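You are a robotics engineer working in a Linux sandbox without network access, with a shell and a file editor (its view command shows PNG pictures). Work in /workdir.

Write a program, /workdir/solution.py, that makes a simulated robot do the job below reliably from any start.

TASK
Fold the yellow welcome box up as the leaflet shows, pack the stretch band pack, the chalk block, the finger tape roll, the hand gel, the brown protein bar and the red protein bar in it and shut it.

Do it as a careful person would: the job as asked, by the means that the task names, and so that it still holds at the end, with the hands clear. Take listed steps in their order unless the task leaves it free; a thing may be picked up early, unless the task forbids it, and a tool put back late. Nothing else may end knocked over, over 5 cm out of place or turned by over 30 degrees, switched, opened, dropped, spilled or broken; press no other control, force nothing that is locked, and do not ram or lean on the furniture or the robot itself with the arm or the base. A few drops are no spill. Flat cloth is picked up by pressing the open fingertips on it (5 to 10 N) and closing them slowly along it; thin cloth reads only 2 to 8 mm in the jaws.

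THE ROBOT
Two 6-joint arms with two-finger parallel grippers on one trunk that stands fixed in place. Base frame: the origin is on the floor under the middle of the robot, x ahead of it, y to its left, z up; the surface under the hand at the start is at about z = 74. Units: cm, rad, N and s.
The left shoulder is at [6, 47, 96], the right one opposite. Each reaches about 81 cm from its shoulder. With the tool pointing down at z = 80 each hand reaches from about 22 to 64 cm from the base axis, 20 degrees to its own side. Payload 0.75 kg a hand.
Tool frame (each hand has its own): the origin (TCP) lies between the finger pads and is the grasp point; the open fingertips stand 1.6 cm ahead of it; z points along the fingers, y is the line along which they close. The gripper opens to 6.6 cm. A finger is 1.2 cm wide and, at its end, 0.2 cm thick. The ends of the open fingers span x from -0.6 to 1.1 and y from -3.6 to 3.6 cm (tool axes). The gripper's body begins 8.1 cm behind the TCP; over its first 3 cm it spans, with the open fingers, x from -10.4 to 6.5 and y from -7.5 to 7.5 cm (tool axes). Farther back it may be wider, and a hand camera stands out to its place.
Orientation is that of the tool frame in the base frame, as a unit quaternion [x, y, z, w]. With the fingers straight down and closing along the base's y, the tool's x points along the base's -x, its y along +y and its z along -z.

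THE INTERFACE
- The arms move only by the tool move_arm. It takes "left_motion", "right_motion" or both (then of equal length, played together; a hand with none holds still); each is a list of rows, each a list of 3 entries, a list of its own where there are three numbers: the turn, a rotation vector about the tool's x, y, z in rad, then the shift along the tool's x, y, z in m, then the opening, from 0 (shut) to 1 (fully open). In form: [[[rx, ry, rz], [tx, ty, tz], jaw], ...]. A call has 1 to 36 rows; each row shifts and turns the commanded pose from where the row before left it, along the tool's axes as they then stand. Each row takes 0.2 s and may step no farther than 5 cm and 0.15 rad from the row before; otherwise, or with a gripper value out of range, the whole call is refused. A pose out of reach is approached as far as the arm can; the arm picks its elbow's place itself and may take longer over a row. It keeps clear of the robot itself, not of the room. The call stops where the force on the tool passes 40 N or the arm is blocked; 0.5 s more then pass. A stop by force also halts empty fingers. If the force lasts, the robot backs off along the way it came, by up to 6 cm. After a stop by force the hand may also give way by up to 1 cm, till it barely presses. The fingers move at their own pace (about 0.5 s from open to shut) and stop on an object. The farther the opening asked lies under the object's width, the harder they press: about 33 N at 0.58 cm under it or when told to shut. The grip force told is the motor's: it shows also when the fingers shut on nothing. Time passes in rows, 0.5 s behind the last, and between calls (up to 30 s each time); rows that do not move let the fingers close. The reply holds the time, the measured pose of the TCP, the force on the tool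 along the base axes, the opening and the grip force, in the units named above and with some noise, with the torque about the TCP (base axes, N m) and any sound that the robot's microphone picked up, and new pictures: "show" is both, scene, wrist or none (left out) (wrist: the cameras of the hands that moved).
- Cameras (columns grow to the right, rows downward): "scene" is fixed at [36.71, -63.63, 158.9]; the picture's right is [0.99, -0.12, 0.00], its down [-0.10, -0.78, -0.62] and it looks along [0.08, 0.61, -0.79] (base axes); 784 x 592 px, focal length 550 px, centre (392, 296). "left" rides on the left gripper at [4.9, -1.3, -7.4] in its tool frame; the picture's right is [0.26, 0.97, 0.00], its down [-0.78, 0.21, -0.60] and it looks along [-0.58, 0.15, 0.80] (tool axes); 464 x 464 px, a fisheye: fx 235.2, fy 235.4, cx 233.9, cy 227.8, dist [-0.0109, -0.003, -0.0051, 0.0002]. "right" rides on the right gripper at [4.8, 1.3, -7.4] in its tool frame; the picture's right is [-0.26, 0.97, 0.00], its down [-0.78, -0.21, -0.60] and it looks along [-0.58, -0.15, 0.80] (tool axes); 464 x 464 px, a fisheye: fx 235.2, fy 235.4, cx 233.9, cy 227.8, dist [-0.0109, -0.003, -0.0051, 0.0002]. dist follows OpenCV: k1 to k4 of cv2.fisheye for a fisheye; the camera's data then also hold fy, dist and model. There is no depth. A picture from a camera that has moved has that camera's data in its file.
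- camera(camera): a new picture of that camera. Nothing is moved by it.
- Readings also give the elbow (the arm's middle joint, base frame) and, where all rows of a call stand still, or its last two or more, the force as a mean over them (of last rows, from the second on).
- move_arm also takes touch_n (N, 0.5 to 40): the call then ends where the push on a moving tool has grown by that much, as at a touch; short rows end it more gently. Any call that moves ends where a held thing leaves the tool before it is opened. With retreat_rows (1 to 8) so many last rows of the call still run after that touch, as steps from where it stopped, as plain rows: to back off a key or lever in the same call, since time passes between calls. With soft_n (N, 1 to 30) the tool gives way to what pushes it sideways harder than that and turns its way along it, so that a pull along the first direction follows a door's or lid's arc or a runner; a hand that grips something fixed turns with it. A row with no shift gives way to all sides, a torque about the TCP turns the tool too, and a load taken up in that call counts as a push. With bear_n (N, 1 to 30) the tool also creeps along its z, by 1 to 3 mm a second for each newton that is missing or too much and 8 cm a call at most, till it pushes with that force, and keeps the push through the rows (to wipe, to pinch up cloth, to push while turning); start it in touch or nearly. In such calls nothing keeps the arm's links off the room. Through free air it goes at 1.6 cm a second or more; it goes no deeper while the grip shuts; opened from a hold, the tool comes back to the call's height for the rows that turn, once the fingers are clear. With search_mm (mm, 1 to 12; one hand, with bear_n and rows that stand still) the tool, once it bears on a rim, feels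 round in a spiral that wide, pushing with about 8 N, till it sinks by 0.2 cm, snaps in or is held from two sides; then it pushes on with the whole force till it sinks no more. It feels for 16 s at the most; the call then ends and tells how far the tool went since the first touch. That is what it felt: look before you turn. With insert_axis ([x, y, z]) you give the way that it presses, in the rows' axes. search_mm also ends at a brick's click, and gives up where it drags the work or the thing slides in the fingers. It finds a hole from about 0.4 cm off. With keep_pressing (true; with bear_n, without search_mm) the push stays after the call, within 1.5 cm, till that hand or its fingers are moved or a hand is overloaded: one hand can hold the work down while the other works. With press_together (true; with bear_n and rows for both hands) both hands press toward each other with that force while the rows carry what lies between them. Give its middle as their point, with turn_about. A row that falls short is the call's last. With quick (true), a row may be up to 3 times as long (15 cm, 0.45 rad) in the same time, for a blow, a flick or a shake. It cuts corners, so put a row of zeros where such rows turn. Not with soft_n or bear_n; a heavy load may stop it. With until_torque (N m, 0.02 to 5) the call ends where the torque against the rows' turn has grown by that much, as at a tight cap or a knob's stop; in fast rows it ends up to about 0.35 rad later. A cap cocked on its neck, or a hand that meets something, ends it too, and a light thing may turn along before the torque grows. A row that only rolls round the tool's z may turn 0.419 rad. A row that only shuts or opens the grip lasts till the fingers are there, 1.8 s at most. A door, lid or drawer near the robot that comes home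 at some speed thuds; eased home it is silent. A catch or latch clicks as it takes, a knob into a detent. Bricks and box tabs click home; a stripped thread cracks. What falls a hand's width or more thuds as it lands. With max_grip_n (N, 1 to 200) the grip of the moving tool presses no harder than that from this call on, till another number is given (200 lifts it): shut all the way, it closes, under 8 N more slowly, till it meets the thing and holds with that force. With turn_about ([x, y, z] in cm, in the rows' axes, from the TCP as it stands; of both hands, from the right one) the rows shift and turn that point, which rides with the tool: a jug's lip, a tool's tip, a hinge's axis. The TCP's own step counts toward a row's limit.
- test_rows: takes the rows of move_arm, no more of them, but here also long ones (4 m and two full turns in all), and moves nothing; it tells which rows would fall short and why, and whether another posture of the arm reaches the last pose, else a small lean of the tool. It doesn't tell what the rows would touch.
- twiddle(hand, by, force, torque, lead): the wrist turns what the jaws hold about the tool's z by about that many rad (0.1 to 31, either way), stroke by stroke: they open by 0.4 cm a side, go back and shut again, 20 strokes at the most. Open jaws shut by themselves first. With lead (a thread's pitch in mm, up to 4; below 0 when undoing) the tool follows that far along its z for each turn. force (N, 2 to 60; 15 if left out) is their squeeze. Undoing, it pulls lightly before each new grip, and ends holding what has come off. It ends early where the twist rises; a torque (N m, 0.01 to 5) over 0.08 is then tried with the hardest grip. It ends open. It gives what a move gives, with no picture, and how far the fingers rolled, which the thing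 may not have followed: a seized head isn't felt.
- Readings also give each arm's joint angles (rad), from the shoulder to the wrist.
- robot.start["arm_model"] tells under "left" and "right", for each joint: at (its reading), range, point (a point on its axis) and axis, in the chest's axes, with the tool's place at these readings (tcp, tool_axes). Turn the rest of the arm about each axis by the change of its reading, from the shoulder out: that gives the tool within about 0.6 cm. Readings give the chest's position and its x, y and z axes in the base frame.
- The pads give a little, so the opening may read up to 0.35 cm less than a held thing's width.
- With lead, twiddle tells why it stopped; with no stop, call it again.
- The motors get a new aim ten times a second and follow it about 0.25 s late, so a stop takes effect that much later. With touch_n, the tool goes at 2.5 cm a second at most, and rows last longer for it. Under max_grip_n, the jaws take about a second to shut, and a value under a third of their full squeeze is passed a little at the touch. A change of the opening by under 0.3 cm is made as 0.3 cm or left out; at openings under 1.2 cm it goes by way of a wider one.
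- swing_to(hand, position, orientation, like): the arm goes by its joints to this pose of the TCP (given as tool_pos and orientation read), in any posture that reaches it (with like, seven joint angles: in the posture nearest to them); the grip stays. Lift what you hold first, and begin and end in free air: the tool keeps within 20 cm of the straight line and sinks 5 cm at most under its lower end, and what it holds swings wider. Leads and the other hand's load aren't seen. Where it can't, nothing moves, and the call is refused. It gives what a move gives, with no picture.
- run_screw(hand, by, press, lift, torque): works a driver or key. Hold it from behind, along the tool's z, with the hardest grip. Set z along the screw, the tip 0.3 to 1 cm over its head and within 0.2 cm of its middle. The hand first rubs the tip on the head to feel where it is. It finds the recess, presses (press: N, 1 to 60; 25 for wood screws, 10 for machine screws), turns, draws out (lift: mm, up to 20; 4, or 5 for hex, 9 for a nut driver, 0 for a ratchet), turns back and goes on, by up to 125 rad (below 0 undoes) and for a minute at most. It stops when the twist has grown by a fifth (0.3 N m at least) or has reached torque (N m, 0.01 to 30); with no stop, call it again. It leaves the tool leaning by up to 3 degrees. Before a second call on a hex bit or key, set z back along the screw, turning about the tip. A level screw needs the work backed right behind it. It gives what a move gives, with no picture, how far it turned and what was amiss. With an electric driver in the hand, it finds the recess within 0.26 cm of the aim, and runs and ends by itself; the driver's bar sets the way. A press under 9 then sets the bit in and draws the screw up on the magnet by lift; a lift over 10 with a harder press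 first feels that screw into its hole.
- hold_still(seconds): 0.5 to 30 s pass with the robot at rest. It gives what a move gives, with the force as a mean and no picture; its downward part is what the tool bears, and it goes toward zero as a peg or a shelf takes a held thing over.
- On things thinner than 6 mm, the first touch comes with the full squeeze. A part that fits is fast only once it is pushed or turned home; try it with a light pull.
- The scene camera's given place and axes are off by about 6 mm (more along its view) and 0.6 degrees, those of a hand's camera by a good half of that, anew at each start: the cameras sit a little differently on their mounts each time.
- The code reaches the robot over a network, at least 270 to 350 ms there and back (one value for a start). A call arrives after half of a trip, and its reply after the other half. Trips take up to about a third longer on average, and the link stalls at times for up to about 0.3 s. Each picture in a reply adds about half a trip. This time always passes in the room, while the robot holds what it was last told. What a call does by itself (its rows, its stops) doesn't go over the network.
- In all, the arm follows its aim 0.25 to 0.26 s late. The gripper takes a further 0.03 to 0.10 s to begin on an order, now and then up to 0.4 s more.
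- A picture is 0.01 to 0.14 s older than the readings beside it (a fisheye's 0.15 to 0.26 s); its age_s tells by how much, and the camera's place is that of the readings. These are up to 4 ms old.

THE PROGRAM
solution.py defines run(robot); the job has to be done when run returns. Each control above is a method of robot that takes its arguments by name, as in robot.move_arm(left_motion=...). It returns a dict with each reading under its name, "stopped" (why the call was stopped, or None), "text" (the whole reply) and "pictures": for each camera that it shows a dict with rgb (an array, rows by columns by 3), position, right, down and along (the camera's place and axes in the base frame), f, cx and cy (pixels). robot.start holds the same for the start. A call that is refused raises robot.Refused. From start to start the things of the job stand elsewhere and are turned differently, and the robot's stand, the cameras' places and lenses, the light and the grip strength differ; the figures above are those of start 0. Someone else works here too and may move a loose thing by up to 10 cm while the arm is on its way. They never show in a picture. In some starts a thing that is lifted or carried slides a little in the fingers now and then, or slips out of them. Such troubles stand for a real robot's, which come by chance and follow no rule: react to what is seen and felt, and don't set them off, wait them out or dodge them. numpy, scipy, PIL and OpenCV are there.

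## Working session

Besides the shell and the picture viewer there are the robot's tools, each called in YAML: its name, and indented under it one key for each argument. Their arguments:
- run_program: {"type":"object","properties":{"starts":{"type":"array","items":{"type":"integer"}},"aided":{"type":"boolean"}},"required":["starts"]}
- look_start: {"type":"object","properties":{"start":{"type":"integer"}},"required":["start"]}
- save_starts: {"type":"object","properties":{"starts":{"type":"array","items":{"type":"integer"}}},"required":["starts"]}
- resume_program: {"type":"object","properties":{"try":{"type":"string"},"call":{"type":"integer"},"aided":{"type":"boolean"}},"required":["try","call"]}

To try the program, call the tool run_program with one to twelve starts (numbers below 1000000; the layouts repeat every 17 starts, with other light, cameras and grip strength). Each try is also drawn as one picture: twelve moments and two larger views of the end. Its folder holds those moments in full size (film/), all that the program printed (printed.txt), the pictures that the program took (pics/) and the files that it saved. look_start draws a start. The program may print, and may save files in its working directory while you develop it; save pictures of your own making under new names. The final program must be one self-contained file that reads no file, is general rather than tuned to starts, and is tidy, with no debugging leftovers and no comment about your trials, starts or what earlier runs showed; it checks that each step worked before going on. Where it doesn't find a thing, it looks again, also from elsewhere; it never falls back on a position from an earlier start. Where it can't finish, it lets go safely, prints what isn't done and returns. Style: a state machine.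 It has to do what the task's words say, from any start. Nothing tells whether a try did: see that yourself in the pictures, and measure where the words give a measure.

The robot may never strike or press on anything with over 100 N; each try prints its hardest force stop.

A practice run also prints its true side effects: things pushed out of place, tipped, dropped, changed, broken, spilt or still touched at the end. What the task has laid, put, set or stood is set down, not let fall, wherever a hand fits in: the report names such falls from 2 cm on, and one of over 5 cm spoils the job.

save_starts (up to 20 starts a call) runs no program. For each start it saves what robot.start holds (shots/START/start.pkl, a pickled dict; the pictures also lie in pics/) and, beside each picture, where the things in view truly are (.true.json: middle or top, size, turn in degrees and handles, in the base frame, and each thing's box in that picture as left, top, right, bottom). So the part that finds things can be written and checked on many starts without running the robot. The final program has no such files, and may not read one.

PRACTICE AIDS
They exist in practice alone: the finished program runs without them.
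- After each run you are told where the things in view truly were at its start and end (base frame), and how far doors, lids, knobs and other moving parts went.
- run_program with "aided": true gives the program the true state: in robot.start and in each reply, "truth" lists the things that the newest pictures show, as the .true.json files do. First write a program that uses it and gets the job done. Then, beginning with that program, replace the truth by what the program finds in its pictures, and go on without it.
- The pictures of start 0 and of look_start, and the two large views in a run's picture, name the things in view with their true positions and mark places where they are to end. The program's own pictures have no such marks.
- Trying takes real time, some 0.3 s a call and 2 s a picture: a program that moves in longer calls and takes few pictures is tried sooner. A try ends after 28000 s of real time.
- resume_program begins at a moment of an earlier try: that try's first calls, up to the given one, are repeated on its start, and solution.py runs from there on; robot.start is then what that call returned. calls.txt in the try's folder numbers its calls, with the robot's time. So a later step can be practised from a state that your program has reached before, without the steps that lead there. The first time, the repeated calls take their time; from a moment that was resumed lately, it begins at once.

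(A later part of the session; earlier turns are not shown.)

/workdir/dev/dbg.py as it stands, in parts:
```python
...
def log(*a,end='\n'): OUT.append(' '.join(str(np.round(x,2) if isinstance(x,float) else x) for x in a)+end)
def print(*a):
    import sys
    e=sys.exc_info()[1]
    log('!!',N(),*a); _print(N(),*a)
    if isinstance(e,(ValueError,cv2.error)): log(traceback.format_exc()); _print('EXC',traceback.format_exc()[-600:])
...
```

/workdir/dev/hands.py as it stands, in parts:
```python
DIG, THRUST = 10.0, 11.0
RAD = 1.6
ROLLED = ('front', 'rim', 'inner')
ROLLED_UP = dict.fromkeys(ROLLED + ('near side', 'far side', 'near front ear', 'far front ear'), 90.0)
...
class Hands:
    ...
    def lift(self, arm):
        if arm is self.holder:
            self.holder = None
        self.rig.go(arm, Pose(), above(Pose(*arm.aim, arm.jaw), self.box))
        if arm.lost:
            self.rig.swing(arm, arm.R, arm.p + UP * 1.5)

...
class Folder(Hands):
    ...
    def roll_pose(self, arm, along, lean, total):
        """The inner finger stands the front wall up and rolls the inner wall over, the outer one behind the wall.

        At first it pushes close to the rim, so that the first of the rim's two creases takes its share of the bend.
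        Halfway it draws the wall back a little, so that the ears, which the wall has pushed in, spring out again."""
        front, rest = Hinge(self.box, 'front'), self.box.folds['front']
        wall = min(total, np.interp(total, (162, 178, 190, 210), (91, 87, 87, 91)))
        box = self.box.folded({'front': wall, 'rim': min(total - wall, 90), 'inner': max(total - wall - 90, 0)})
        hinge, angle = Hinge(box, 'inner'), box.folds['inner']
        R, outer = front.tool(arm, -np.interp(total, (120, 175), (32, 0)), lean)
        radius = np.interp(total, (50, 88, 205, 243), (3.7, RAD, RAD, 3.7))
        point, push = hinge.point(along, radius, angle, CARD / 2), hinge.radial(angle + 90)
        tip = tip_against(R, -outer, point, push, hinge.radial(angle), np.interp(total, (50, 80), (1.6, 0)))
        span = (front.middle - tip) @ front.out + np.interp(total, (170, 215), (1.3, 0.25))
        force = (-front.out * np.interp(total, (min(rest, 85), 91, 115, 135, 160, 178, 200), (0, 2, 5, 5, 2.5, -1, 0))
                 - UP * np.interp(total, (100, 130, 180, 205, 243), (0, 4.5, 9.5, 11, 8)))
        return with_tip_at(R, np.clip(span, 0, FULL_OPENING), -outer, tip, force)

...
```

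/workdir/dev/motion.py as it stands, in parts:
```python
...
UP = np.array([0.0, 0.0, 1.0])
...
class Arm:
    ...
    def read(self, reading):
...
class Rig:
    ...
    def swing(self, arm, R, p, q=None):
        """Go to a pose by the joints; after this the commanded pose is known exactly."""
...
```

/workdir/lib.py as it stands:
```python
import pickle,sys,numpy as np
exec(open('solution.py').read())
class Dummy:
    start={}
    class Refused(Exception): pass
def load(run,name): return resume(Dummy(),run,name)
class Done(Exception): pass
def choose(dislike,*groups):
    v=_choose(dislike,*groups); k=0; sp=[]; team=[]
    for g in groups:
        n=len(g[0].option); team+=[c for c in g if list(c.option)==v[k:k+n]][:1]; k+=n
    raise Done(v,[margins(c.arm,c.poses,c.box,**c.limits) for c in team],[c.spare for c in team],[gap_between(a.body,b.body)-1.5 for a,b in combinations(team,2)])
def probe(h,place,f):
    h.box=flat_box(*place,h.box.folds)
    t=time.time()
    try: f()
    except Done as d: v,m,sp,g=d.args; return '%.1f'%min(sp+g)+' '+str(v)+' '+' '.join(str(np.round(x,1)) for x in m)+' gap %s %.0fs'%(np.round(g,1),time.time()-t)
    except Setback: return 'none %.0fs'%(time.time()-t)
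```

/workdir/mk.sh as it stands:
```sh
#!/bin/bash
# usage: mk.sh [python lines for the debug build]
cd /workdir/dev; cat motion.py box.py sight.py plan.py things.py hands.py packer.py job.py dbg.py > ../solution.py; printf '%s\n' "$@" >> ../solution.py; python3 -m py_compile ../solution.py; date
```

```bash
cd /workdir && cat runs/095_start132/dbg.txt | cut -c1-200 | sed -n '12,65p' | sed 's/fbe=[0-9]* //;s/nbe=[0-9]* //;s/slow l d//'
```

```text
#198  [-0.04 -0.    0.29] F [-7. 11.  9.] op 2.88 T 40.7 -5.4 11/0 ffe=113 fs=84 front=92 inner=24 nfe=116 ns=84 rim=22
#199  [-0.04  0.01  0.29] F [-6.  9.  9.] op 3.16 T 40.7 -5.4 11/0 ffe=115 fs=84 front=92 inner=24 nfe=119 ns=84
#200  [-0.03 -0.    0.28] F [-4.  8. 10.] op 3.44 T 40.7 -5.4 11/0 ffe=116 fs=84 front=92 inner=24 nfe=119 ns=84
#201  [-0.01 -0.18  0.14] F [ 6. -4.  1.] op 2.80 T 40.7 -5.4 11/0 ffe=102 fs=84 front=91 inner=18 nfe=103 ns=84 rim=33
#202  [-0.31 -0.41  0.08] F [ 5. -5. -3.] op 1.92 T 40.7 -5.4 11/0 ffe=89 front=88 inner=14 nfe=89 ns=84 rim=24
#203  [-0.19 -0.29  0.09] F [ 5. -5. -4.] op 1.04 T 40.7 -5.4 11/0 ffe=89 front=80 inner=14 nfe=89 ns=84 rim=24
#204  [-0.17 -0.16  0.06] F [ 5. -5. -2.] op 0.00 T 40.7 -5.4 11/0 ffe=89 front=65 inner=13 nfe=89 ns=84 rim=22
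#205  [-0.01 -0.07  0.19] F [-4.  5.  2.] op 1.00 T 40.7 -5.4 11/0 ffe=89 fs=84 front=79 inner=13 nfe=89 ns=84 rim=22
#206  [-0.01 -0.18  0.25] F [-5.  6.  2.] op 1.50 T 40.7 -5.4 11/0 ffe=89 fs=84 front=83 inner=13 nfe=89 ns=84 rim=22
#207  [-0.01 -0.28  0.37] F [-4.  6.  3.] op 1.88 T 40.7 -5.4 11/0 ffe=89 fs=84 front=86 inner=13 nfe=89 ns=84 rim=22
#208  [-0.13 -0.34  0.34] F [-3.  6.  5.] op 2.28 T 40.7 -5.4 11/0 ffe=90 front=89 inner=13 nfe=90 ns=84 rim=23
#209  [-0.1  -0.41  0.32] F [-4.  6.  5.] op 2.60 T 40.7 -5.4 11/0 ffe=92 front=91 inner=15 nfe=92 ns=84 rim=28
#210  [-0.11 -0.38  0.3 ] F [-4.  7.  6.] op 2.90 T 40.7 -5.4 11/0 ffe=93 fs=84 front=91 inner=18 nfe=93 ns=84 rim=34
#211  [-0.15 -0.35  0.29] F [-3.  7.  7.] op 3.20 T 40.7 -5.4 11/0 ffe=94 fs=84 front=91 inner=21 nfe=94 ns=84
#212  [-0.15 -0.35  0.38] F [-4.  5.  8.] op 3.22 T 40.7 -5.4 11/0 ffe=94 fs=84 front=91 inner=23 nfe=94 ns=84
#213  [-0.17 -0.27  0.34] F [-4.  4.  9.] op 3.56 T 40.7 -5.4 11/0 ffe=96 fs=84 front=91 inner=24 nfe=96 ns=84 rim=55
#214  [-0.18 -0.07  0.32] F [-3.  4. 11.] op 3.28 T 40.7 -5.4 11/0 ffe=91 fs=85 front=86 inner=27 nfe=91 ns=85 rim=68
#215  [-0.19 -0.06  0.44] F [-3.  4. 14.] op 3.00 T 40.7 -5.4 11/0 ffe=89 fs=86 front=84 inner=28 nfe=89 ns=86 rim=72
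#216  [-0.17 -0.13  0.28] F [-2.  3. 13.] op 2.76 T 40.7 -5.4 11/0 ffe=89 fs=89 front=85 inner=28 nfe=89 ns=89 rim=83
#217  [-0.21 -0.01  0.28] F [-5.  6. 15.] op 2.70 T 40.7 -5.4 11/0 ffe=89 fs=90 front=85 inner=28 nfe=89 ns=90 rim=88
#218  [-0.18  0.08  0.44] F [-4.  5. 16.] op 2.70 T 40.7 -5.4 11/0 ffe=89 fs=90 front=86 inner=32 nfe=89 ns=90 rim=88
#219 slow r d [-0.12  0.05 -0.13] F [-2.  0. -4.] op 0.00 
#220  [-0.38  0.23 -0.64] F [-4.  6.  7.] op 2.88 T 40.5 -4.8 11/0 ffe=90 fs=90 front=88 inner=43 nfe=90 ns=90 rim=97
#221  [-0.37  0.32 -0.62] F [-2.  2.  6.] op 2.96 T 40.5 -4.7 11/0 ffe=90 fs=90 front=89 inner=48 nfe=90 ns=90 rim=97
#222  [-0.35  0.31 -0.44] F [ 1. -1.  7.] op 2.96 T 40.5 -4.7 11/0 ffe=90 fs=90 front=89 inner=52 nfe=90 ns=90 rim=97
#223  [-0.44  0.35 -0.64] F [ 1. -1.  7.] op 2.94 T 40.5 -4.5 11/0 ffe=90 fs=90 front=89 inner=58 nfe=90 ns=90 rim=97
#224  [-0.26  0.24 -0.61] F [ 4. -6. -1.] op 2.92 
#225  [ 0.2  -0.    0.64] F [ 0. -0. -4.] op 0.82 
#226  [-0.35  0.37 -0.65] F [ 2. -3.  5.] op 0.86 
#227  [-0.35  0.37 -0.65] F [ 2. -3.  2.] op 0.88 
#228  [-0.3   0.48 -0.5 ] F [-5.  7.  1.] op 0.90 
#229  [-0.03  0.    0.  ] F [-0. -0. -4.] op 6.60 
#230  [ 0.24 -0.12 -0.18] F [-0.  0. -3.] op 6.60 
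#231  [0.14 0.05 0.23] F [-1.  2. -2.] op 6.60 
#232  [0.14 0.02 0.28] F [-1.  2. -2.] op 6.60 
#232   V [40.29 -4.31] 11.4 q 0.85 0.82 0.98 0.99 0.82 0.78 0.85 0.83 {'front': 86, 'inner': 90} T 40.4 -4.6 11/0 ffe=90 fs=89 front=90 inner=102 ns=89 rim=77
== MARK lock_front #232 t=581
#233  [ 0.26 -0.01  0.  ] F [  6. -10.  -2.] op 0.00 
#234  [0.23 0.04 0.05] F [ 7. -9. -2.] op 0.00 
#234   V [40.22 -3.86] 11.3 q 0.87 {} T 40.4 -4.6 11/0 ffe=90 fs=89 front=90 inner=102 rim=77
#235  [0.14 0.2  0.4 ] F [ 1. -2.  2.] op 0.00 
#236  [-0.08  0.1  -0.18] F [-3.  4.  2.] op 0.00 
#237  [ 0.09 -0.1  -0.03] F [-3.  4. -1.] op 0.00 
#238 heard: click, click
#238  [ 0.07 -0.21  0.12] F [ 7. -7. 25.] op 0.00 
#239  [-0.04 -0.01 -0.45] F [ 1.  0. -3.] op 0.00 
#240  [-0.05 -0.01 -0.37] F [ 0.  0. -4.] op 0.00 
```

```bash
cd /workdir && python3 - <<'E'
exec(open('lib.py').read())
import pickle
L=pickle.load(open('runs/093_start132/log.pkl','rb'))
for r in L[1:]:
    if r['n'] in (214,215,216): print(r['n'], r['stopped'], r['text'][600:].replace('\n',' | ')[:500], [k for k in r if k not in L[2]], r['aim']['left'][1])
E
tail -8 runs/093_start132/calls.txt | cut -c1-250
python3 - <<'E'
s=open('/workdir/dev/hands.py').read()
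s=s.replace("(162, 178, 190, 210), (91, 87, 87, 91))","(162, 178, 190, 210), (91, 88, 88, 91))").replace("(0, 2, 5, 5, 2.5, -1, 0))","(0, 2, 5, 5, 2.5, -0.5, 0))")
s=s.replace("(3.7, RAD, RAD, 3.7)","(3.7, 1.6, 1.6, 3.7)").replace("\nRAD = 1.6","")
s=s.replace("Halfway it draws the wall back a little, so that the ears, which the wall has pushed in, spring out again.","Halfway it draws the wall back a little, so that the sides can close behind it.")
open('/workdir/dev/hands.py','w').write(s)
E
cat dev/plan.py
```

```text
#0 214 None 29, -36.7, 120.41] | left joints allow a turn about the tool's z of: [4.189, -1.92] | chest position: [-0.04, 0.03, 96.01] | chest axes: [[1.0, 0.0, 0.0006], [0.0, 1.0, -0.0003], [-0.0006, 0.0003, 1.0]] ["left joints allow a turn about the tool's z of"] [39.41  3.   77.8 ]
#0 215 None 29, -36.7, 120.41] | left joints allow a turn about the tool's z of: [4.189, -1.92] | chest position: [-0.01, -0.01, 95.98] | chest axes: [[1.0, 0.0, 0.0], [0.0, 1.0, 0.0], [0.0, 0.0, 1.0]] ["left joints allow a turn about the tool's z of"] [39.41  3.   86.89]
#0 216 None oint angles: [0.595, 0.45, 0.0, 1.595, 0.346, 0.997, -0.344] | right_elbow: [21.29, -36.7, 120.41] | right joints allow a turn about the tool's z of: [3.316, -2.618] | chest position: [-0.01, -0.01, 95.98] | chest axes: [[1.0, 0.0, 0.0], [0.0, 1.0, 0.0], [0.0, 0.0, 1.0]] ['left_mean force', 'right_mean force'] [39.41  3.   86.89]
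211 542.5 s move_arm
212 543.7 s move_arm
213 545.1 s move_arm
214 546.4 s move_arm
215 548.9 s move_arm
216 550.1 s move_arm
217 553.8 s move_arm
218 556.2 s move_arm


ARM_REACH = 60.2
WRIST = 20.0
STAND_FRONT, STAND_TOP = 19.5, 83.8
FAR_LIMIT = 64.0
ENOUGH, TOO_TIGHT = 1.5, -0.6
FINGER_BALLS = np.array([[0.3, 0.4, 0.0, 0.7], [0.2, 0.9, -1.6, 1.2], [0, 1.4, -3.7, 1.8], [0, 1.6, -6.0, 2.2]])
BODY_BALLS = np.array([[0, y, -8.9, 2.7] for y in (-5.7, -2.9, 0, 2.9, 5.7)]
                      + [[4.9, 0, -8.3, 2.5], [-5, 0, -12.3, 2.3], [-8.2, 0, -11, 3.1],
                         [0, 0, -13, 3.8], [0, 0, -17, 3.4], [0, 0, -WRIST, 3.7]])
TIP_BALLS = 4


def balls(arm, poses):
    """Balls (x, y, z, radius) that wrap the hand and forearm in each pose; those at the fingertips come first."""
    out = []
    for R, p, jaw, _ in poses:
        finger = FINGER_BALLS + [0, jaw / 2, 0, 0]
        hand = np.vstack([np.stack([finger, finger * [1, -1, 1, 1]], 1).reshape(-1, 4), BODY_BALLS])
        hand[:, :3] = hand[:, :3] @ R.T + p
        span = hand[-1, :3] - arm.kin.shoulder
        rise = np.sqrt(max(ARM_REACH ** 2 - span @ span, 0)) / 2
        toward_elbow = unit(UP * rise - span / 2)
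        out.append(np.vstack([hand] + [np.r_[hand[-1, :3] + toward_elbow * d, 3.2] for d in (6, 12, 18)]))
    return np.array(out)


def gap_between(a, b):
    a, b = a.reshape(-1, 4), b.reshape(-1, 4)
    return (np.linalg.norm(a[:, None, :3] - b[:, :3], axis=-1) - a[:, None, 3] - b[:, 3]).min()


def gap_to_box(body, box, skip=()):
    body, gap = body.reshape(-1, 4), np.inf
    for name, (R, t) in box.frames.items():
        panel = PANELS[name]
        if name not in skip and box.heights[name] > TABLE + 0.8:
            own = (body[:, :3] - t) @ R
            beside = (own[:, :2] @ panel.normals.T - panel.offsets).max(1).clip(0)
            gap = min(gap, (np.hypot(beside, own[:, 2] - CARD / 2) - body[:, 3]).min() - CARD / 2)
    return gap


def margins(arm, poses, box, skip=(), far=FAR_LIMIT):
    """What is to spare, in cm, in reach and toward the table, the robot's stand, the leaflet and the box."""
    body = balls(arm, poses)
    upper = body[:, TIP_BALLS:].reshape(-1, 4)
    wrists = np.array([p - R[:, 2] * WRIST for R, p, _, _ in poses])
    off_stand = np.hypot((upper[:, 0] - STAND_FRONT).clip(0), (upper[:, 2] - STAND_TOP).clip(0))
    return np.array([(ARM_REACH - np.linalg.norm(wrists - arm.kin.shoulder, axis=1).max() - 1.0) * 0.7,
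                     (upper[:, 2] - upper[:, 3]).min() - TABLE,
                     (off_stand - upper[:, 3]).min(),
                     far - (upper[:, 0] + upper[:, 3] - 0.5 * (upper[:, 2] - TABLE)).max(),
                     gap_to_box(body, box, skip)])


def followable(arm, poses):
    q = arm.kin.solve(*poses[0][:2])[0]
    for R, p, _, load in poses:
        q, miss = arm.kin.inverse(R, p, q)
        if miss > 0.02 or q[1] + max(arm.give(q, load)[1], 0.02) > 1.16 or q[4] < 0.22 or abs(q[5]) > 2.98:
            return False
    return True


class Candidate:
    """One way for an arm to do something; its poses are worked out and checked only when asked for."""

    def __init__(self, arm, option, poses_of, box, limits):
        self.arm, self.option, self.poses_of, self.box, self.limits = arm, option, poses_of, box, limits

    @cached_property
    def poses(self):
        return self.poses_of(*self.option)

    @cached_property
    def spare(self):
        ends = self.poses[::max(1, len(self.poses) - 1)]
        approach = [above(pose, self.box, part) for pose in ends for part in (0.25, 0.6)]
        return margins(self.arm, self.poses + approach, self.box, **self.limits).min()

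    @cached_property
    def body(self):
        return balls(self.arm, self.poses + [above(pose, self.box) for pose in self.poses])

    @cached_property
    def followable(self):
        return followable(self.arm, self.poses)


def candidates(arm, options, poses_of, box, **limits):
    return [Candidate(arm, option, poses_of, box, limits) for option in options]


def choose(dislike, *groups):
    """One candidate from each group: the least disliked ones that leave enough room, to each other as well."""
    best, best_rating = None, -np.inf
    rated = [(dislike(*(value for one in team for value in one.option)), team) for team in product(*groups)]
    for cost, team in sorted(rated, key=lambda entry: entry[0]):
        needed = max(best_rating + cost, TOO_TIGHT)
        if needed >= ENOUGH:
            break
        if all(one.spare > needed for one in team):
            spare = min([one.spare for one in team] + [gap_between(a.body, b.body) - 1.5 for a, b in combinations(team, 2)])
            if spare > needed and all(one.followable for one in team):
                best, best_rating = team, min(spare, ENOUGH) - cost
    if best is None:
        raise Setback('a place is out of reach')
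    return [value for one in best for value in one.option]


def above(pose, box, part=1.0):
    """The pose drawn up, and a little back along the fingers, till they clear the box."""
    lowest = min((pose.p + pose.R @ lowest_corner(pose.R, y))[2] for y in (-3.3, 3.3))
    rise = max(0.0, max(TABLE + 8.5, box.top + 2.5) - lowest) * part
    slant = pose.R[:, 2] * [1, 1, 0]
    return Pose(pose.R, pose.p + (UP - slant * min(1.0, 0.3 / max(np.linalg.norm(slant), 1e-6))) * rise, pose.jaw)


class Hinge:
    """A panel's hinge as it lies in the room: out points along the unfolded panel, up the way it folds."""

    def __init__(self, box, name):
        panel = PANELS[name]
        R, t = box.frames[panel.parent]
        self.middle, self.axis, self.out, self.up = R @ panel.pivot + t, R @ panel.axis, R @ panel.out, R @ UP
        self.width = {'front': 11.2, 'rim': 6.0}.get(name, panel.width)
        self.length = np.ptp(panel.outline @ panel.axis[:2])

    def radial(self, degrees):
        return spin(self.axis, degrees) @ self.out

    def point(self, along, radius, degrees, behind=0.0):
        """A point beside the panel's back when it is folded by so many degrees."""
        return self.middle + self.axis * along + self.radial(degrees) * radius - self.radial(degrees + 90) * behind

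    def tool(self, arm, tilt, lean, flip=1):
        """Jaws across a level hinge, leant along it away from the shoulder and tilted about it; and the outer finger."""
        away = self.axis * np.sign(self.axis @ (self.middle - arm.kin.shoulder))
        R = spin(self.axis, tilt) @ tool_axes(leaning(away, lean), x=-away * flip)
        return R, np.sign(R[:, 1] @ self.out)

    def torque(self, degrees, rest):
        """About what the crease resists with, in N cm."""
        return CREASE_TORQUE * self.length * np.clip((degrees - rest) / (18 + 0.6 * max(rest, 0)), 0, 1)


CREASE_TORQUE = 1.1


def rest_after(peak):
    return 0.63 * (peak - 10)


FINGER_TIP = np.array([[-0.1, 0.0, 1.6], [0.95, 0.0, 1.6], [0.95, 0.2, 1.6], [-0.1, 0.2, 1.6]])
FINGER_TAPER = np.array([[-0.3, 0.0, -1], [0.14, 0.0, -1], [0.14, 0.5, -1], [-0.3, 0.5, -1]])


def tip_against(R, finger, point, push, edgeward, depth):
    """Where a fingertip's middle lies when the finger, so deep inside a panel's free edge, pushes on it at a point."""
    mirror = np.array([1, finger, 1])
    corners = ((FINGER_TIP - FINGER_TIP.mean(0)) * mirror) @ R.T
    taper = (FINGER_TAPER * mirror) @ R.T
    hull = np.vstack([corners, corners + taper * (depth / (taper @ edgeward).clip(0.6))[:, None]])
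    return point - push * (hull @ push).max()


def with_tip_at(R, jaw, finger, tip, force=(0, 0, 0)):
    reach = R @ ((FINGER_TIP.mean(0) + [0, jaw / 2, 0]) * [1, finger, 1])
    return Pose(R, tip - reach, float(jaw), np.r_[force, np.cross(reach, force)])
```

```bash
cd /workdir && cat dev/things.py dev/packer.py
```

```text
Thing = namedtuple('Thing', 'name size squeeze symmetry slot looks')
Lying = namedtuple('Lying', 'p heading misfit', defaults=(0.0,))
LAYER = 2.3
THINGS = [
    Thing('stretch band pack', (8.2, 4.6, 2.1), 9, 180, (-0.3, -2.6, 0.0, -90),
          lambda red, blue, light: (red < -0.3) & (blue < -0.03) & (blue > 0.75 * red)),
    Thing('chalk block', (5.2, 5.2, 2.3), 9, 90, (-6.0, -1.0, 0.0, 0),
          lambda red, blue, light: (np.abs(red + 0.1) < 0.12) & (np.abs(blue - 0.22) < 0.125) & (light > -0.75)),
    Thing('finger tape roll', (4.9, 4.9, 2.4), 7, 15, (6.1, -1.0, 0.0, 0),
          lambda red, blue, light: (red < -0.15) & (blue > 0.3 - 0.2 * red)),
    Thing('hand gel', (5.7, 3.3, 2.0), 7, 180, (-0.3, -2.2, LAYER, -90),
          lambda red, blue, light: (red < -0.28) & (blue > 0.0) & (blue < 0.15 - 0.2 * red)),
    Thing('brown protein bar', (9.8, 3.1, 1.8), 4, 180, (-5.9, -1.2, LAYER, -90),
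          lambda red, blue, light: (red > 0.11) & (red < 0.55) & (np.abs(blue + 0.08) < 0.25) & (light < -0.45)),
    Thing('red protein bar', (9.8, 3.1, 1.8), 4, 180, (5.7, -1.2, LAYER, -90),
          lambda red, blue, light: (red > 0.4) & (blue > 0.1))]


def find_thing(view, table, thing, floor=TABLE):
    """Patches of the thing's colour as places where it may lie, the one that best fits its size first."""
    mask = (thing.looks(*np.moveaxis(view.tint - table, -1, 0)) & (view.light > 18)).astype(np.uint8)
    mask = cv2.morphologyEx(mask, cv2.MORPH_OPEN, np.ones((3, 3), np.uint8))
    mask = cv2.morphologyEx(mask, cv2.MORPH_CLOSE, np.ones((5, 5), np.uint8))
    found = []
    for contour in cv2.findContours(mask, cv2.RETR_EXTERNAL, cv2.CHAIN_APPROX_NONE)[0]:
        rays = view.rays(contour[:, 0].astype(float))
        if cv2.contourArea(contour) < 60 or rays[:, 2].max() > -0.35:
            continue
        shadows = [cv2.convexHull((view.eye + rays * (z - view.eye[2]) / rays[:, 2:])[:, :2].astype(np.float32))
                   for z in (floor, floor + thing.size[2])]
        area, footprint = cv2.intersectConvexConvex(*shadows)
        if area < 3:
            continue
        centre, sides, heading = cv2.minAreaRect(footprint)
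        full = np.prod(sides) * (np.pi / 4 if thing.symmetry < 90 else 1)
        misfit = abs(max(sides) - thing.size[0]) / 2 + abs(min(sides) - thing.size[1]) + 3 * abs(area / full - 1)
        found.append(Lying(np.array([*centre, floor]), heading + 90 * (sides[1] > sides[0]), misfit))
    return sorted(found, key=lambda lying: lying.misfit)


def cover(mask, view, thing, lying, rim):
    reach = np.array(thing.size) * [0.5, 0.5, 1] + [rim, 0.5, 0]
    corners = (np.array(list(product((-1, 1), (-1, 1), (0, 1)))) * reach) @ spin(UP, lying.heading).T + lying.p
    cv2.fillConvexPoly(mask, cv2.convexHull(view.project(corners).astype(np.int32)), 1)


class Room:
    """What some views show to be free around a thing that is to be picked up."""

    def __init__(self, views, table, box, thing, lying):
        self.views, self.floor, self.bare, self.low = views, lying.p[2], [], []
        for view in views:
            tint = view.tint - table
            card = (view.card > 0.5) & (cv2.dilate(silhouette(view, box, PANELS), np.ones((15, 15), np.uint8)) > 0)
            mask = ((np.abs(tint[..., :2]).max(-1) < 0.13) & (tint[..., 2] > -0.8) | card).astype(np.uint8)
            cover(mask, view, thing, lying, 0.5)
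            self.bare.append(self.distances(mask, 5))
            for other in THINGS:
                for seen in find_thing(view, table, other):
                    if seen.misfit < 1.5:
                        cover(mask, view, other, seen, 1.7)
            self.low.append(self.distances(mask, 9))

    @staticmethod
    def distances(mask, speck):
        mask = cv2.morphologyEx(mask, cv2.MORPH_CLOSE, np.ones((speck, speck), np.uint8))
        return cv2.distanceTransform(mask, cv2.DIST_L2, 3) - cv2.distanceTransform(1 - mask, cv2.DIST_L2, 3)

    def clearance(self, maps, points):
        return np.max([np.where(view.shows(view.project(points)), view.sample(distance, view.project(points)[None])[0], -30)
                       * np.linalg.norm(points - view.eye, axis=1) / view.focal[0] for view, distance in zip(self.views, maps)], 0)

    def under(self, body):
        return np.c_[body[:, :2], np.full(len(body), self.floor)]

    def for_fingers(self, body):
        """How much bare table or card there is around the place under each of some balls."""
        return self.clearance(self.bare, self.under(body)) - body[:, 3]

    def for_hand(self, body):
        """How far some balls are from anything that may be taller than the things to pack."""
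        return np.maximum(self.clearance(self.low, self.under(body)), self.clearance(self.low, body[:, :3])) - body[:, 3]


def slot_in(box, thing):
    u, v, z, heading = thing.slot
    return Lying(box(u, v, CARD + z), box.yaw + heading)


def grasp_pose(lying, turn, lean, jaw, shift=0.0):
    """The jaws across a thing, their tips just over what it lies on, leant and shifted along it."""
    ahead = spin(UP, lying.heading + turn) @ U
    R = tool_axes(leaning(ahead, lean), x=-ahead)
    return Pose(R, lying.p + ahead * shift + UP * 0.65 - R @ (FINGER_TIP.mean(0) * [1, 0, 1]), jaw)


LOOKOUTS = ((-6, 25), (9, 25), (0, 2), (-10, 12), (15, 12), (0, 33), (19, 24), (16, 0), (-14, 0))


class Packer(Folder):
    """Finding the things, and carrying them into the box."""

    def __init__(self, robot):
        super().__init__(robot)
        self.overviews, self.first_places, self.last_held = {}, {}, {}
        self.packed = []
        self.set_down = None

    def patches(self, view, thing, floor, misfit):
        return [lying for lying in find_thing(view, self.left.table_tint, thing, floor) if lying.misfit < misfit]

    def seen_again(self, view, thing, lying, misfit):
        return next((seen for seen in self.patches(view, thing, lying.p[2], misfit) if apart(seen.p, lying.p) < 2.0), None)

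    def supports(self, point):
        """The heights at which a thing may lie flat at this place, the lowest first."""
        u, v, _ = (point - self.box.p) @ self.box.R
        return [TABLE] if abs(u) > 10.6 or abs(v) > 8.6 else [TABLE + CARD, TABLE + CARD + LAYER]

    def seek(self, arm, thing):
        """Look for a thing in front of the box, then around and in it; closer pictures must agree.

        One that has been handled may have fallen askew, and is looked for first where the jaws last were at it."""
        handled = thing in self.last_held
        spots = [tuple((self.last_held[thing] - self.box.p) @ self.box.R)[:2]] if handled else []
        for spot in (*spots, *LOOKOUTS):
            if spot not in self.overviews:
                self.overviews[spot] = self.view_down(arm, self.box(*spot), 17)
            for rough in self.patches(self.overviews[spot], thing, TABLE + handled, 4.5 if spot in spots else 2.0 + handled)[:2]:
                if handled and spot in spots and apart(rough.p, self.last_held[thing]) > 14:
                    continue
                lying, views = (self.range_on if handled else self.look_closer)(arm, thing, rough)
                if lying:
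                    return lying, [*views, *self.overviews.values()]
        raise Setback(f'the {thing.name} is not to be seen')

    def view_over(self, arm, point):
        return self.view_down(arm, point * [1, 1, 0] + UP * TABLE - level(point - arm.kin.shoulder) * 4, 15)

    def look_closer(self, arm, thing, rough):
        view = self.view_over(arm, rough.p)
        return self.seen_again(view, thing, rough, 1.2), [view]

    def range_on(self, arm, thing, rough):
        """Where a thing lies and how high, from two pictures."""
        middle = rough.p - self.box.R[:, 1] * 4 * (len(self.supports(rough.p)) > 1)
        views = [self.view_over(arm, middle + self.box.R[:, 0] * aside) for aside in (5, -5)]
        pairs = [pair for floor in TABLE + np.arange(-0.4, 5, 0.2)
                 for pair in product(*[self.patches(view, thing, floor, 5.0) for view in views])
                 if max(apart(seen.p, rough.p) for seen in pair) < 3.5]
        pair = min(pairs, key=lambda pair: apart(pair[0].p, pair[1].p) + (pair[0].misfit + pair[1].misfit) / 10, default=None)
        if pair is None or apart(pair[0].p, pair[1].p) > 1.0:
            return None, views
        lying = min(pair, key=lambda seen: seen.misfit)._replace(p=(pair[0].p + pair[1].p) / 2)
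        for floor in self.supports(lying.p):
            if abs(lying.p[2] - floor) < 0.7 or lying.p[2] < floor < TABLE + 1:
                return lying._replace(p=np.r_[lying.p[:2], floor]), views
        return lying, views

    def room_beside(self, box, lying, thing):
        """How wide the gap is between a box and a thing outside it, and the way from the thing to the box."""
        middle = (lying.p - box.p) @ box.R
        way = box.R @ np.r_[middle[:2].clip([-10.8, -8.8], [10.8, 8.8]) - middle[:2], 0]
        half = np.abs(unit(way) @ spin(UP, lying.heading))[:2] @ thing.size[:2] / 2
        return np.linalg.norm(way) - half, unit(way)

    def make_room(self, arm, thing, lying, place):
        """Slide the box away from a thing that lies too close to it, or back if it is far from its place."""
        home = flat_box(*place, self.box.folds)
        goal = self.box if self.lies_near(place, 6.5) else home
        gap, way = self.room_beside(goal, lying, thing)
        if self.supports(lying.p) == [TABLE] and gap < 3.2:
            aside = goal.p + way * (4.5 - gap) - home.p
            goal = flat_box(*(home.p + unit(aside) * min(np.linalg.norm(aside), 5.5))[:2], goal.yaw, goal.folds)
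        if apart(goal.p, self.box.p) < 1.2:
            return False
        self.haul(arm, goal)
        self.overviews.clear()
        return True

    def carry(self, arm, thing, lying, views):
        self.first_places.setdefault(thing, lying)
        width = thing.size[1]
        room = Room(views, arm.table_tint, self.box, thing, lying)

        def poses(turn, flip, lean, play, shift):
            return [grasp_pose(lying, turn, lean, min(width + play, FULL_OPENING), shift),
                    grasp_pose(slot_in(self.box, thing), flip, lean, width + 0.6, shift)]

        def dislike(turn, flip, lean, play, shift):
            pick = poses(turn, flip, lean, play, shift)[0]
            roll = 1 + level(pick.R[:, 0]) @ level(pick.p - arm.kin.shoulder)
            body = balls(arm, [pick])[0]
            fingers, hand = room.for_fingers(body[:FINGER_BALL_COUNT]), body[FINGER_BALL_COUNT:][:6]
            sunk = np.minimum(-room.for_hand(hand), TABLE + 9 - hand[:, 2] + hand[:, 3])
            return (abs(lean - 10) / 40 + roll / 3 + flip / 360 - play * 1.4 + abs(shift) / 2.5
                    - min(*fingers, 0.5) / 2 - min(*fingers[:2], 0) * 2 + max(*sunk, 0) / 2)
        shifts = np.array([0, -0.2, 0.2, -0.39, 0.39]) * thing.size[0] if thing.symmetry == 180 else [0]
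        options = product(range(0, 360, thing.symmetry), (0, 180), range(-30, 31, 5), (1.5, 0.8), shifts)
        option = choose(dislike, candidates(arm, options, poses, self.box, far=max(FAR_LIMIT, lying.p[0] + 4)))
        self.travel(arm, above(poses(*option)[0], self.box))
        seen = self.seen_again(self.view(arm), thing, lying, lying.misfit * 2 + 1)
        if seen is None:
            raise Setback(f'the {thing.name} has moved')
        twist = (seen.heading - lying.heading + thing.symmetry / 2) % thing.symmetry - thing.symmetry / 2
        lying = Lying(seen.p, lying.heading + twist * (thing.symmetry >= 90), lying.misfit)
        pick = poses(*option)[0]
        self.pick_up(arm, thing, lying, pick)
        if abs(arm.opening - width) > 0.6 or lying.p[2] not in self.supports(lying.p):
            self.lay_flat(arm, thing, min(lying.p[2] - self.supports(lying.p)[0], 2.5))
            raise Setback(f'the {thing.name} lay askew')
        self.travel(arm, above(poses(*option)[1], self.box)._replace(jaw=0.0))
        view = self.view(arm)
        if abs(arm.opening - width) > 0.8:
            raise Setback(f'the {thing.name} has slipped out of the jaws')
        self.locate(view)
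        put = poses(*option)[1]
        self.set_down = (thing, put._replace(p=put.p - self.slide(arm, view, thing, pick, lying)))
        self.put_down(arm)

    def pick_up(self, arm, thing, lying, pose):
        self.hover(arm, pose)
        if self.seen_again(self.view(arm), thing, lying, lying.misfit * 2 + 3) is None:
            raise Setback(f'the {thing.name} has moved')
        self.last_held.setdefault(thing, pose.p)
        for stage in (raised(pose, 0.7), pose):
            self.go(arm, stage, step=0.9)
            if arm.held_up > 0.65:
                raise Setback(f'a finger does not get down beside the {thing.name}')
        self.go(arm, Pose(jaw=0.0), rest=3, max_grip_n=thing.squeeze)
        self.set_down = (thing, pose)
        if not thing.size[2] - 0.6 < arm.opening < thing.size[1] + 1.0:
            raise Setback(f'the jaws miss the {thing.name}')

    def lay_flat(self, arm, thing, hang):
        """Put a thing that hangs askew in the jaws back where it first lay, the hand tilted so that it comes to lie flat."""
        def poses(turn, bank):
            R, p, jaw, _ = grasp_pose(self.first_places[thing], turn, 0, FULL_OPENING)
            R = spin(R[:, 0], bank) @ R
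            return [Pose(R, p + UP * (1.5 + hang / 2) + level(R[:, 2]) * thing.size[1] / 2, jaw)]
        option = choose(lambda *option: (poses(*option)[0].R[:, 0] - poses(*option)[0].R[:, 2]) @ (U + V) / 2,
                        candidates(arm, product((0, 180), (-42, 42)), poses, self.box))
        pose = poses(*option)[0]._replace(jaw=0.0)
        self.go(arm, raised(above(Pose(*arm.aim, 0.0), self.box), hang))
        self.travel(arm, raised(above(pose, self.box), hang))
        self.set_down = (thing, pose)
        self.put_down(arm, FULL_OPENING)

    def slide(self, arm, view, thing, pick, lying):
        """How far a held thing has slid along the jaws."""
        held = arm.p + arm.R @ ((lying.p - pick.p) @ pick.R)
        along = level(arm.R[:, 0])
        for seen in self.patches(view, thing, held[2], 0.8)[:1]:
            if 0.8 < np.linalg.norm(seen.p - held) < 3:
                return along * ((seen.p - held) @ along)
        return np.zeros(3)

    def hover(self, arm, pose):
        self.go(arm, above(pose, self.box), above(pose, self.box, 0.4))
        self.rig.settle(arm)

    def put_down(self, arm, play=0.7):
        """Set what the jaws hold down at the place meant for it, and let go."""
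        thing, pose = self.set_down
        pose = pose._replace(jaw=0.0)
        if arm.opening > 1 and np.linalg.norm(arm.p - pose.p) > 1:
            if apart(arm.p, pose.p) > 4 or arm.lost:
                self.travel(arm, above(pose, self.box))
            self.hover(arm, pose)
            self.go(arm, pose, step=0.9)
        self.set_down, self.last_held[thing] = None, arm.p
        self.rig.go(arm, Pose(jaw=min(arm.opening + play, FULL_OPENING)), rest=1)
        self.rig.go(arm, above(Pose(*arm.aim), self.box), Pose(jaw=FULL_OPENING), step=2, max_grip_n=200)

    def is_packed(self, arm, thing):
        """Whether a thing lies at its place, and clear of where the lid's wings come down."""
        slot = slot_in(self.box, thing)
        for view_of in (self.view, lambda arm: self.view_over(arm, slot.p - self.box.R[:, 1] * 4)):
            for seen in self.patches(view_of(arm), thing, slot.p[2], 1.5):
                u, v, _ = (seen.p - slot.p) @ self.box.R
                if abs(u) < 1.3 and abs(v) < 1.8 and abs(thing.slot[0] + u) + thing.size[1] / 2 < 9.5:
                    return True
        return False
```

```bash
cd /workdir && cat t_pick.py; cat lib.py; python3 - <<'E'
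s=open('/workdir/dev/hands.py').read()
s=s.replace("""        if arm.lost:
            self.rig.swing(arm, arm.R, arm.p + UP * 1.5)""","""        if arm.lost or np.linalg.norm(arm.p - arm.aim[1]) > 2.5:
            self.rig.swing(arm, arm.R, arm.p + UP * 1.5)""")
open('/workdir/dev/hands.py','w').write(s)
E
./mk.sh; time python3 t_pick.py 086_start130 086_start133 086_start137 086_start141 2>&1 | tail -40
```

```text
import sys,glob
exec(open('lib.py').read())
def plates(body):
    # true gap to the plates (discs in the x-z plane)
    g=9
    for y,z,r,t in((40.5,78.6,3.95,.55),(44.9,79.6,4.95,.65),(49.3,80.3,5.75,.7)):
        d=np.hypot((np.hypot(body[:,0]-56.5,body[:,2]-z)-r).clip(0),(np.abs(body[:,1]-y)-t).clip(0))-body[:,3]; g=min(g,d.min())
    return g
def choose(dislike,*groups):
    v=_choose(dislike,*groups); raise Done(v,[c for c in groups[0] if list(c.option)==v][0])
for d in sorted(sum([glob.glob('runs/'+a+'*') for a in sys.argv[1:]],[])):
    L=pickle.load(open(d+'/log.pkl','rb')); M=pickle.load(open(d+'/marks.pkl','rb')); over={}; out=[]
    old=[l.split('carry')[1].replace('np.float64','').split(']')[0] for l in open(d+'/dbg.txt') if 'choose carry' in l]
    for k in [k for k in M if k.startswith('pack')][:6]:
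        job=restore(Dummy(),M[k]); h=job.hands; h.overviews=over
        if len(h.packed)!=len(out): break
        pics=iter([r for r in L[1:] if r['n']>M[k]['call'] and 'left' in r.get('pictures',{})])
        def vd(arm,*a):
            r=next(pics); arm.read(r); return arm.view(r['pictures']['left'])
        h.view_down=vd; thing=THINGS[len(h.packed)]
        try:
            lying,views=h.seek(h.left,thing); t0=time.time(); h.carry(h.left,thing,lying,views)
        except Done as e:
            v,c=e.args; off=np.r_[np.array(TRUTH[thing.name]['centre'])[:2]-lying.p[:2],0,0] if thing.name in TRUTH else 0
            out.append('%s h%d f%d l%d p%.1f s%.0f g%.1f'%(thing.name[:2],(v[0]+lying.heading+180)%360-180,v[1],v[2],v[3],v[4],plates(balls(h.left,c.poses[:1])[0]+off)))
        except Setback as e: out.append(str(e))
    _print(d[5:],' | '.join(o.replace(' f0','').replace(' p1.5','').replace(' s0','').replace(' g9.0','') for o in out))
import pickle,sys,numpy as np
exec(open('solution.py').read())
class Dummy:
    start={}
    class Refused(Exception): pass
def load(run,name): return resume(Dummy(),run,name)
class Done(Exception): pass
def choose(dislike,*groups):
    v=_choose(dislike,*groups); k=0; sp=[]; team=[]
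    for g in groups:
        n=len(g[0].option); team+=[c for c in g if list(c.option)==v[k:k+n]][:1]; k+=n
    raise Done(v,[margins(c.arm,c.poses,c.box,**c.limits) for c in team],[c.spare for c in team],[gap_between(a.body,b.body)-1.5 for a,b in combinations(team,2)])
def probe(h,place,f):
    h.box=flat_box(*place,h.box.folds)
    t=time.time()
    try: f()
    except Done as d: v,m,sp,g=d.args; return '%.1f'%min(sp+g)+' '+str(v)+' '+' '.join(str(np.round(x,1)) for x in m)+' gap %s %.0fs'%(np.round(g,1),time.time()-t)
    except Setback: return 'none %.0fs'%(time.time()-t)
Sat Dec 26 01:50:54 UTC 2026
086_start130 st h14 l10 g4.1 | ch h25 l10 | fi h64 l15 g1.9 | ha h9 l10 g6.6 | br h9 l10 | re h12 l10
086_start133 st h-11 l10 g5.2 | ch h-71 l10 | fi h-4 l15 g1.8 | ha h-16 l15 | br h19 l10 | re h10 l10
086_start137 st h-4 l5 g3.4 | ch h-25 l10 g8.9 | fi h-33 l15 g3.0 | ha h2 l10 | br h13 l10 | re h-16 l10
086_start141 st h10 l10 g4.5 | ch h3 l10 | fi h-34 l15 g2.0 | ha h-4 l10 | br h15 l10 | re h26 l10
real	0m14.807s
user	0m14.300s
sys	0m0.481s
```

```bash
cd /workdir && python3 t_pick.py 086_start131 086_start134 086_start136 086_start138 086_start139 086_start140 08[0-5]_start12 2>&1 | tail -40
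```

```text
080_start120 st h-4 l5 g3.4 | ch h-24 l10 g8.9 | fi h-33 l15 g3.0 | ha h3 l10 | br h13 l10 | re h-16 l10
080_start121 st h-21 l10 g2.0 | ch h1 l10 | fi h-19 l15 g1.7 | ha h-14 l10 | br h14 l10 | re h14 l15
080_start122 
080_start123 st h7 l10 g5.4
080_start126 st h-2 l15 g5.9 | ch h-69 l10 g8.0 | fi h46 l15 g2.0 | ha h-14 l10 g7.2 | br h-3 l0 | re h-172 l15
080_start127 
080_start128 st h0 l10 g3.3 | ch h-2 l10 g8.8 | fi h48 l20 g1.7
080_start129 st h2 l5 g3.2 | ch h-8 l10 | fi h30 l15 g2.4 | ha h5 l10 g8.1 | br h-17 l5 | re h-5 l10
081_start127 
082_start122 
083_start121 st h-21 l10 g2.0 | ch h1 l10 | fi h-29 l15 g1.9 | ha h-14 l10 | br h14 l10 | re h14 l15
084_start121 st h-21 l10 g2.0
085_start121 st h-21 l10 g2.0
086_start131 st h6 l10 g4.9 | ch h1 l10 | fi h47 l15 g1.2 | ha h-17 l10 g6.3 | br h4 l10 | re h1 l10
086_start134 st h-7 l20 g3.6
086_start136 st h0 l10 g2.2 | ch h-64 l10 | fi h49 l15 g1.3 | ha h-20 l10 g5.7 | br h-3 l0 | re h-24 l10
086_start138 st h-21 l10 g2.0 | ch h1 l10 | fi h-28 l15 g2.0 | ha h-13 l10 | br h14 l10 | re h14 l10
086_start139 st h-4 l10 g3.0 | ch h0 l10 | fi h45 l15 g2.4
086_start140 st h7 l10 g5.4 | ch h4 l10 | fi h46 l15 g1.8 | ha h-4 l10 g7.1 | br h6 l5 | re h-21 l10
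```

```bash
cd /workdir && python3 - <<'E'
s=open('/workdir/dev/packer.py').read()
s=s.replace("abs(lean - 10) / 40 + roll / 3 + flip / 360","abs(lean - 10) / 40 + roll / 3 + (roll > 1.6) / 2 + flip / 360")
open('/workdir/dev/packer.py','w').write(s)
E
cp dev/hands.py dev/hands_old9.py; ./mk.sh; python3 t_pick.py 080_start126; tail -3 solution.py; cat sh.sh pk.sh
```

```text
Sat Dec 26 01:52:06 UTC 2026
080_start126 st h-2 l15 g5.9 | ch h-69 l10 g8.0 | fi h46 l15 g2.0 | ha h-14 l10 g7.2 | br h-3 l0 | re h7 l10
    finally:
        pickle.dump([robot.start]+LOG,open('log.pkl','wb')); pickle.dump(MARKS,open('marks.pkl','wb')); open('dbg.txt','w').write(''.join(OUT))

#!/bin/bash
cut -c1-${3:-210} runs/$1*/dbg.txt | sed 's/ [fn][bf]e=[-0-9]*//g; s/ [fn]s=[0-9]*//g' | grep -v 'set_to_work [lr]' | head -${2:-40}
#!/bin/bash
sed -n '/MARK pack /,/MARK finish/p' runs/$1*/dbg.txt | sed 's/ [fn][bf]e=[-0-9]*//g; s/ [fn]s=[0-9]*//g' | grep -v "^#[0-9]*   V\|tuck_lid\|press_lid\|MARK\|let_go\|op 6.[56][0-9] $" | awk '/put_down|pick_up|straddle|haul/{ if ($0 !~ /F \[[^]]*[0-9][0-9]\.\]/) next } /  I /{ if ($4!="None" && $5!="None" && $0 !~ /None T/) {if (seen[$3 $(NF-1) $(NF-4)]++) next} } {print}' | cut -c1-${2:-150}
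```

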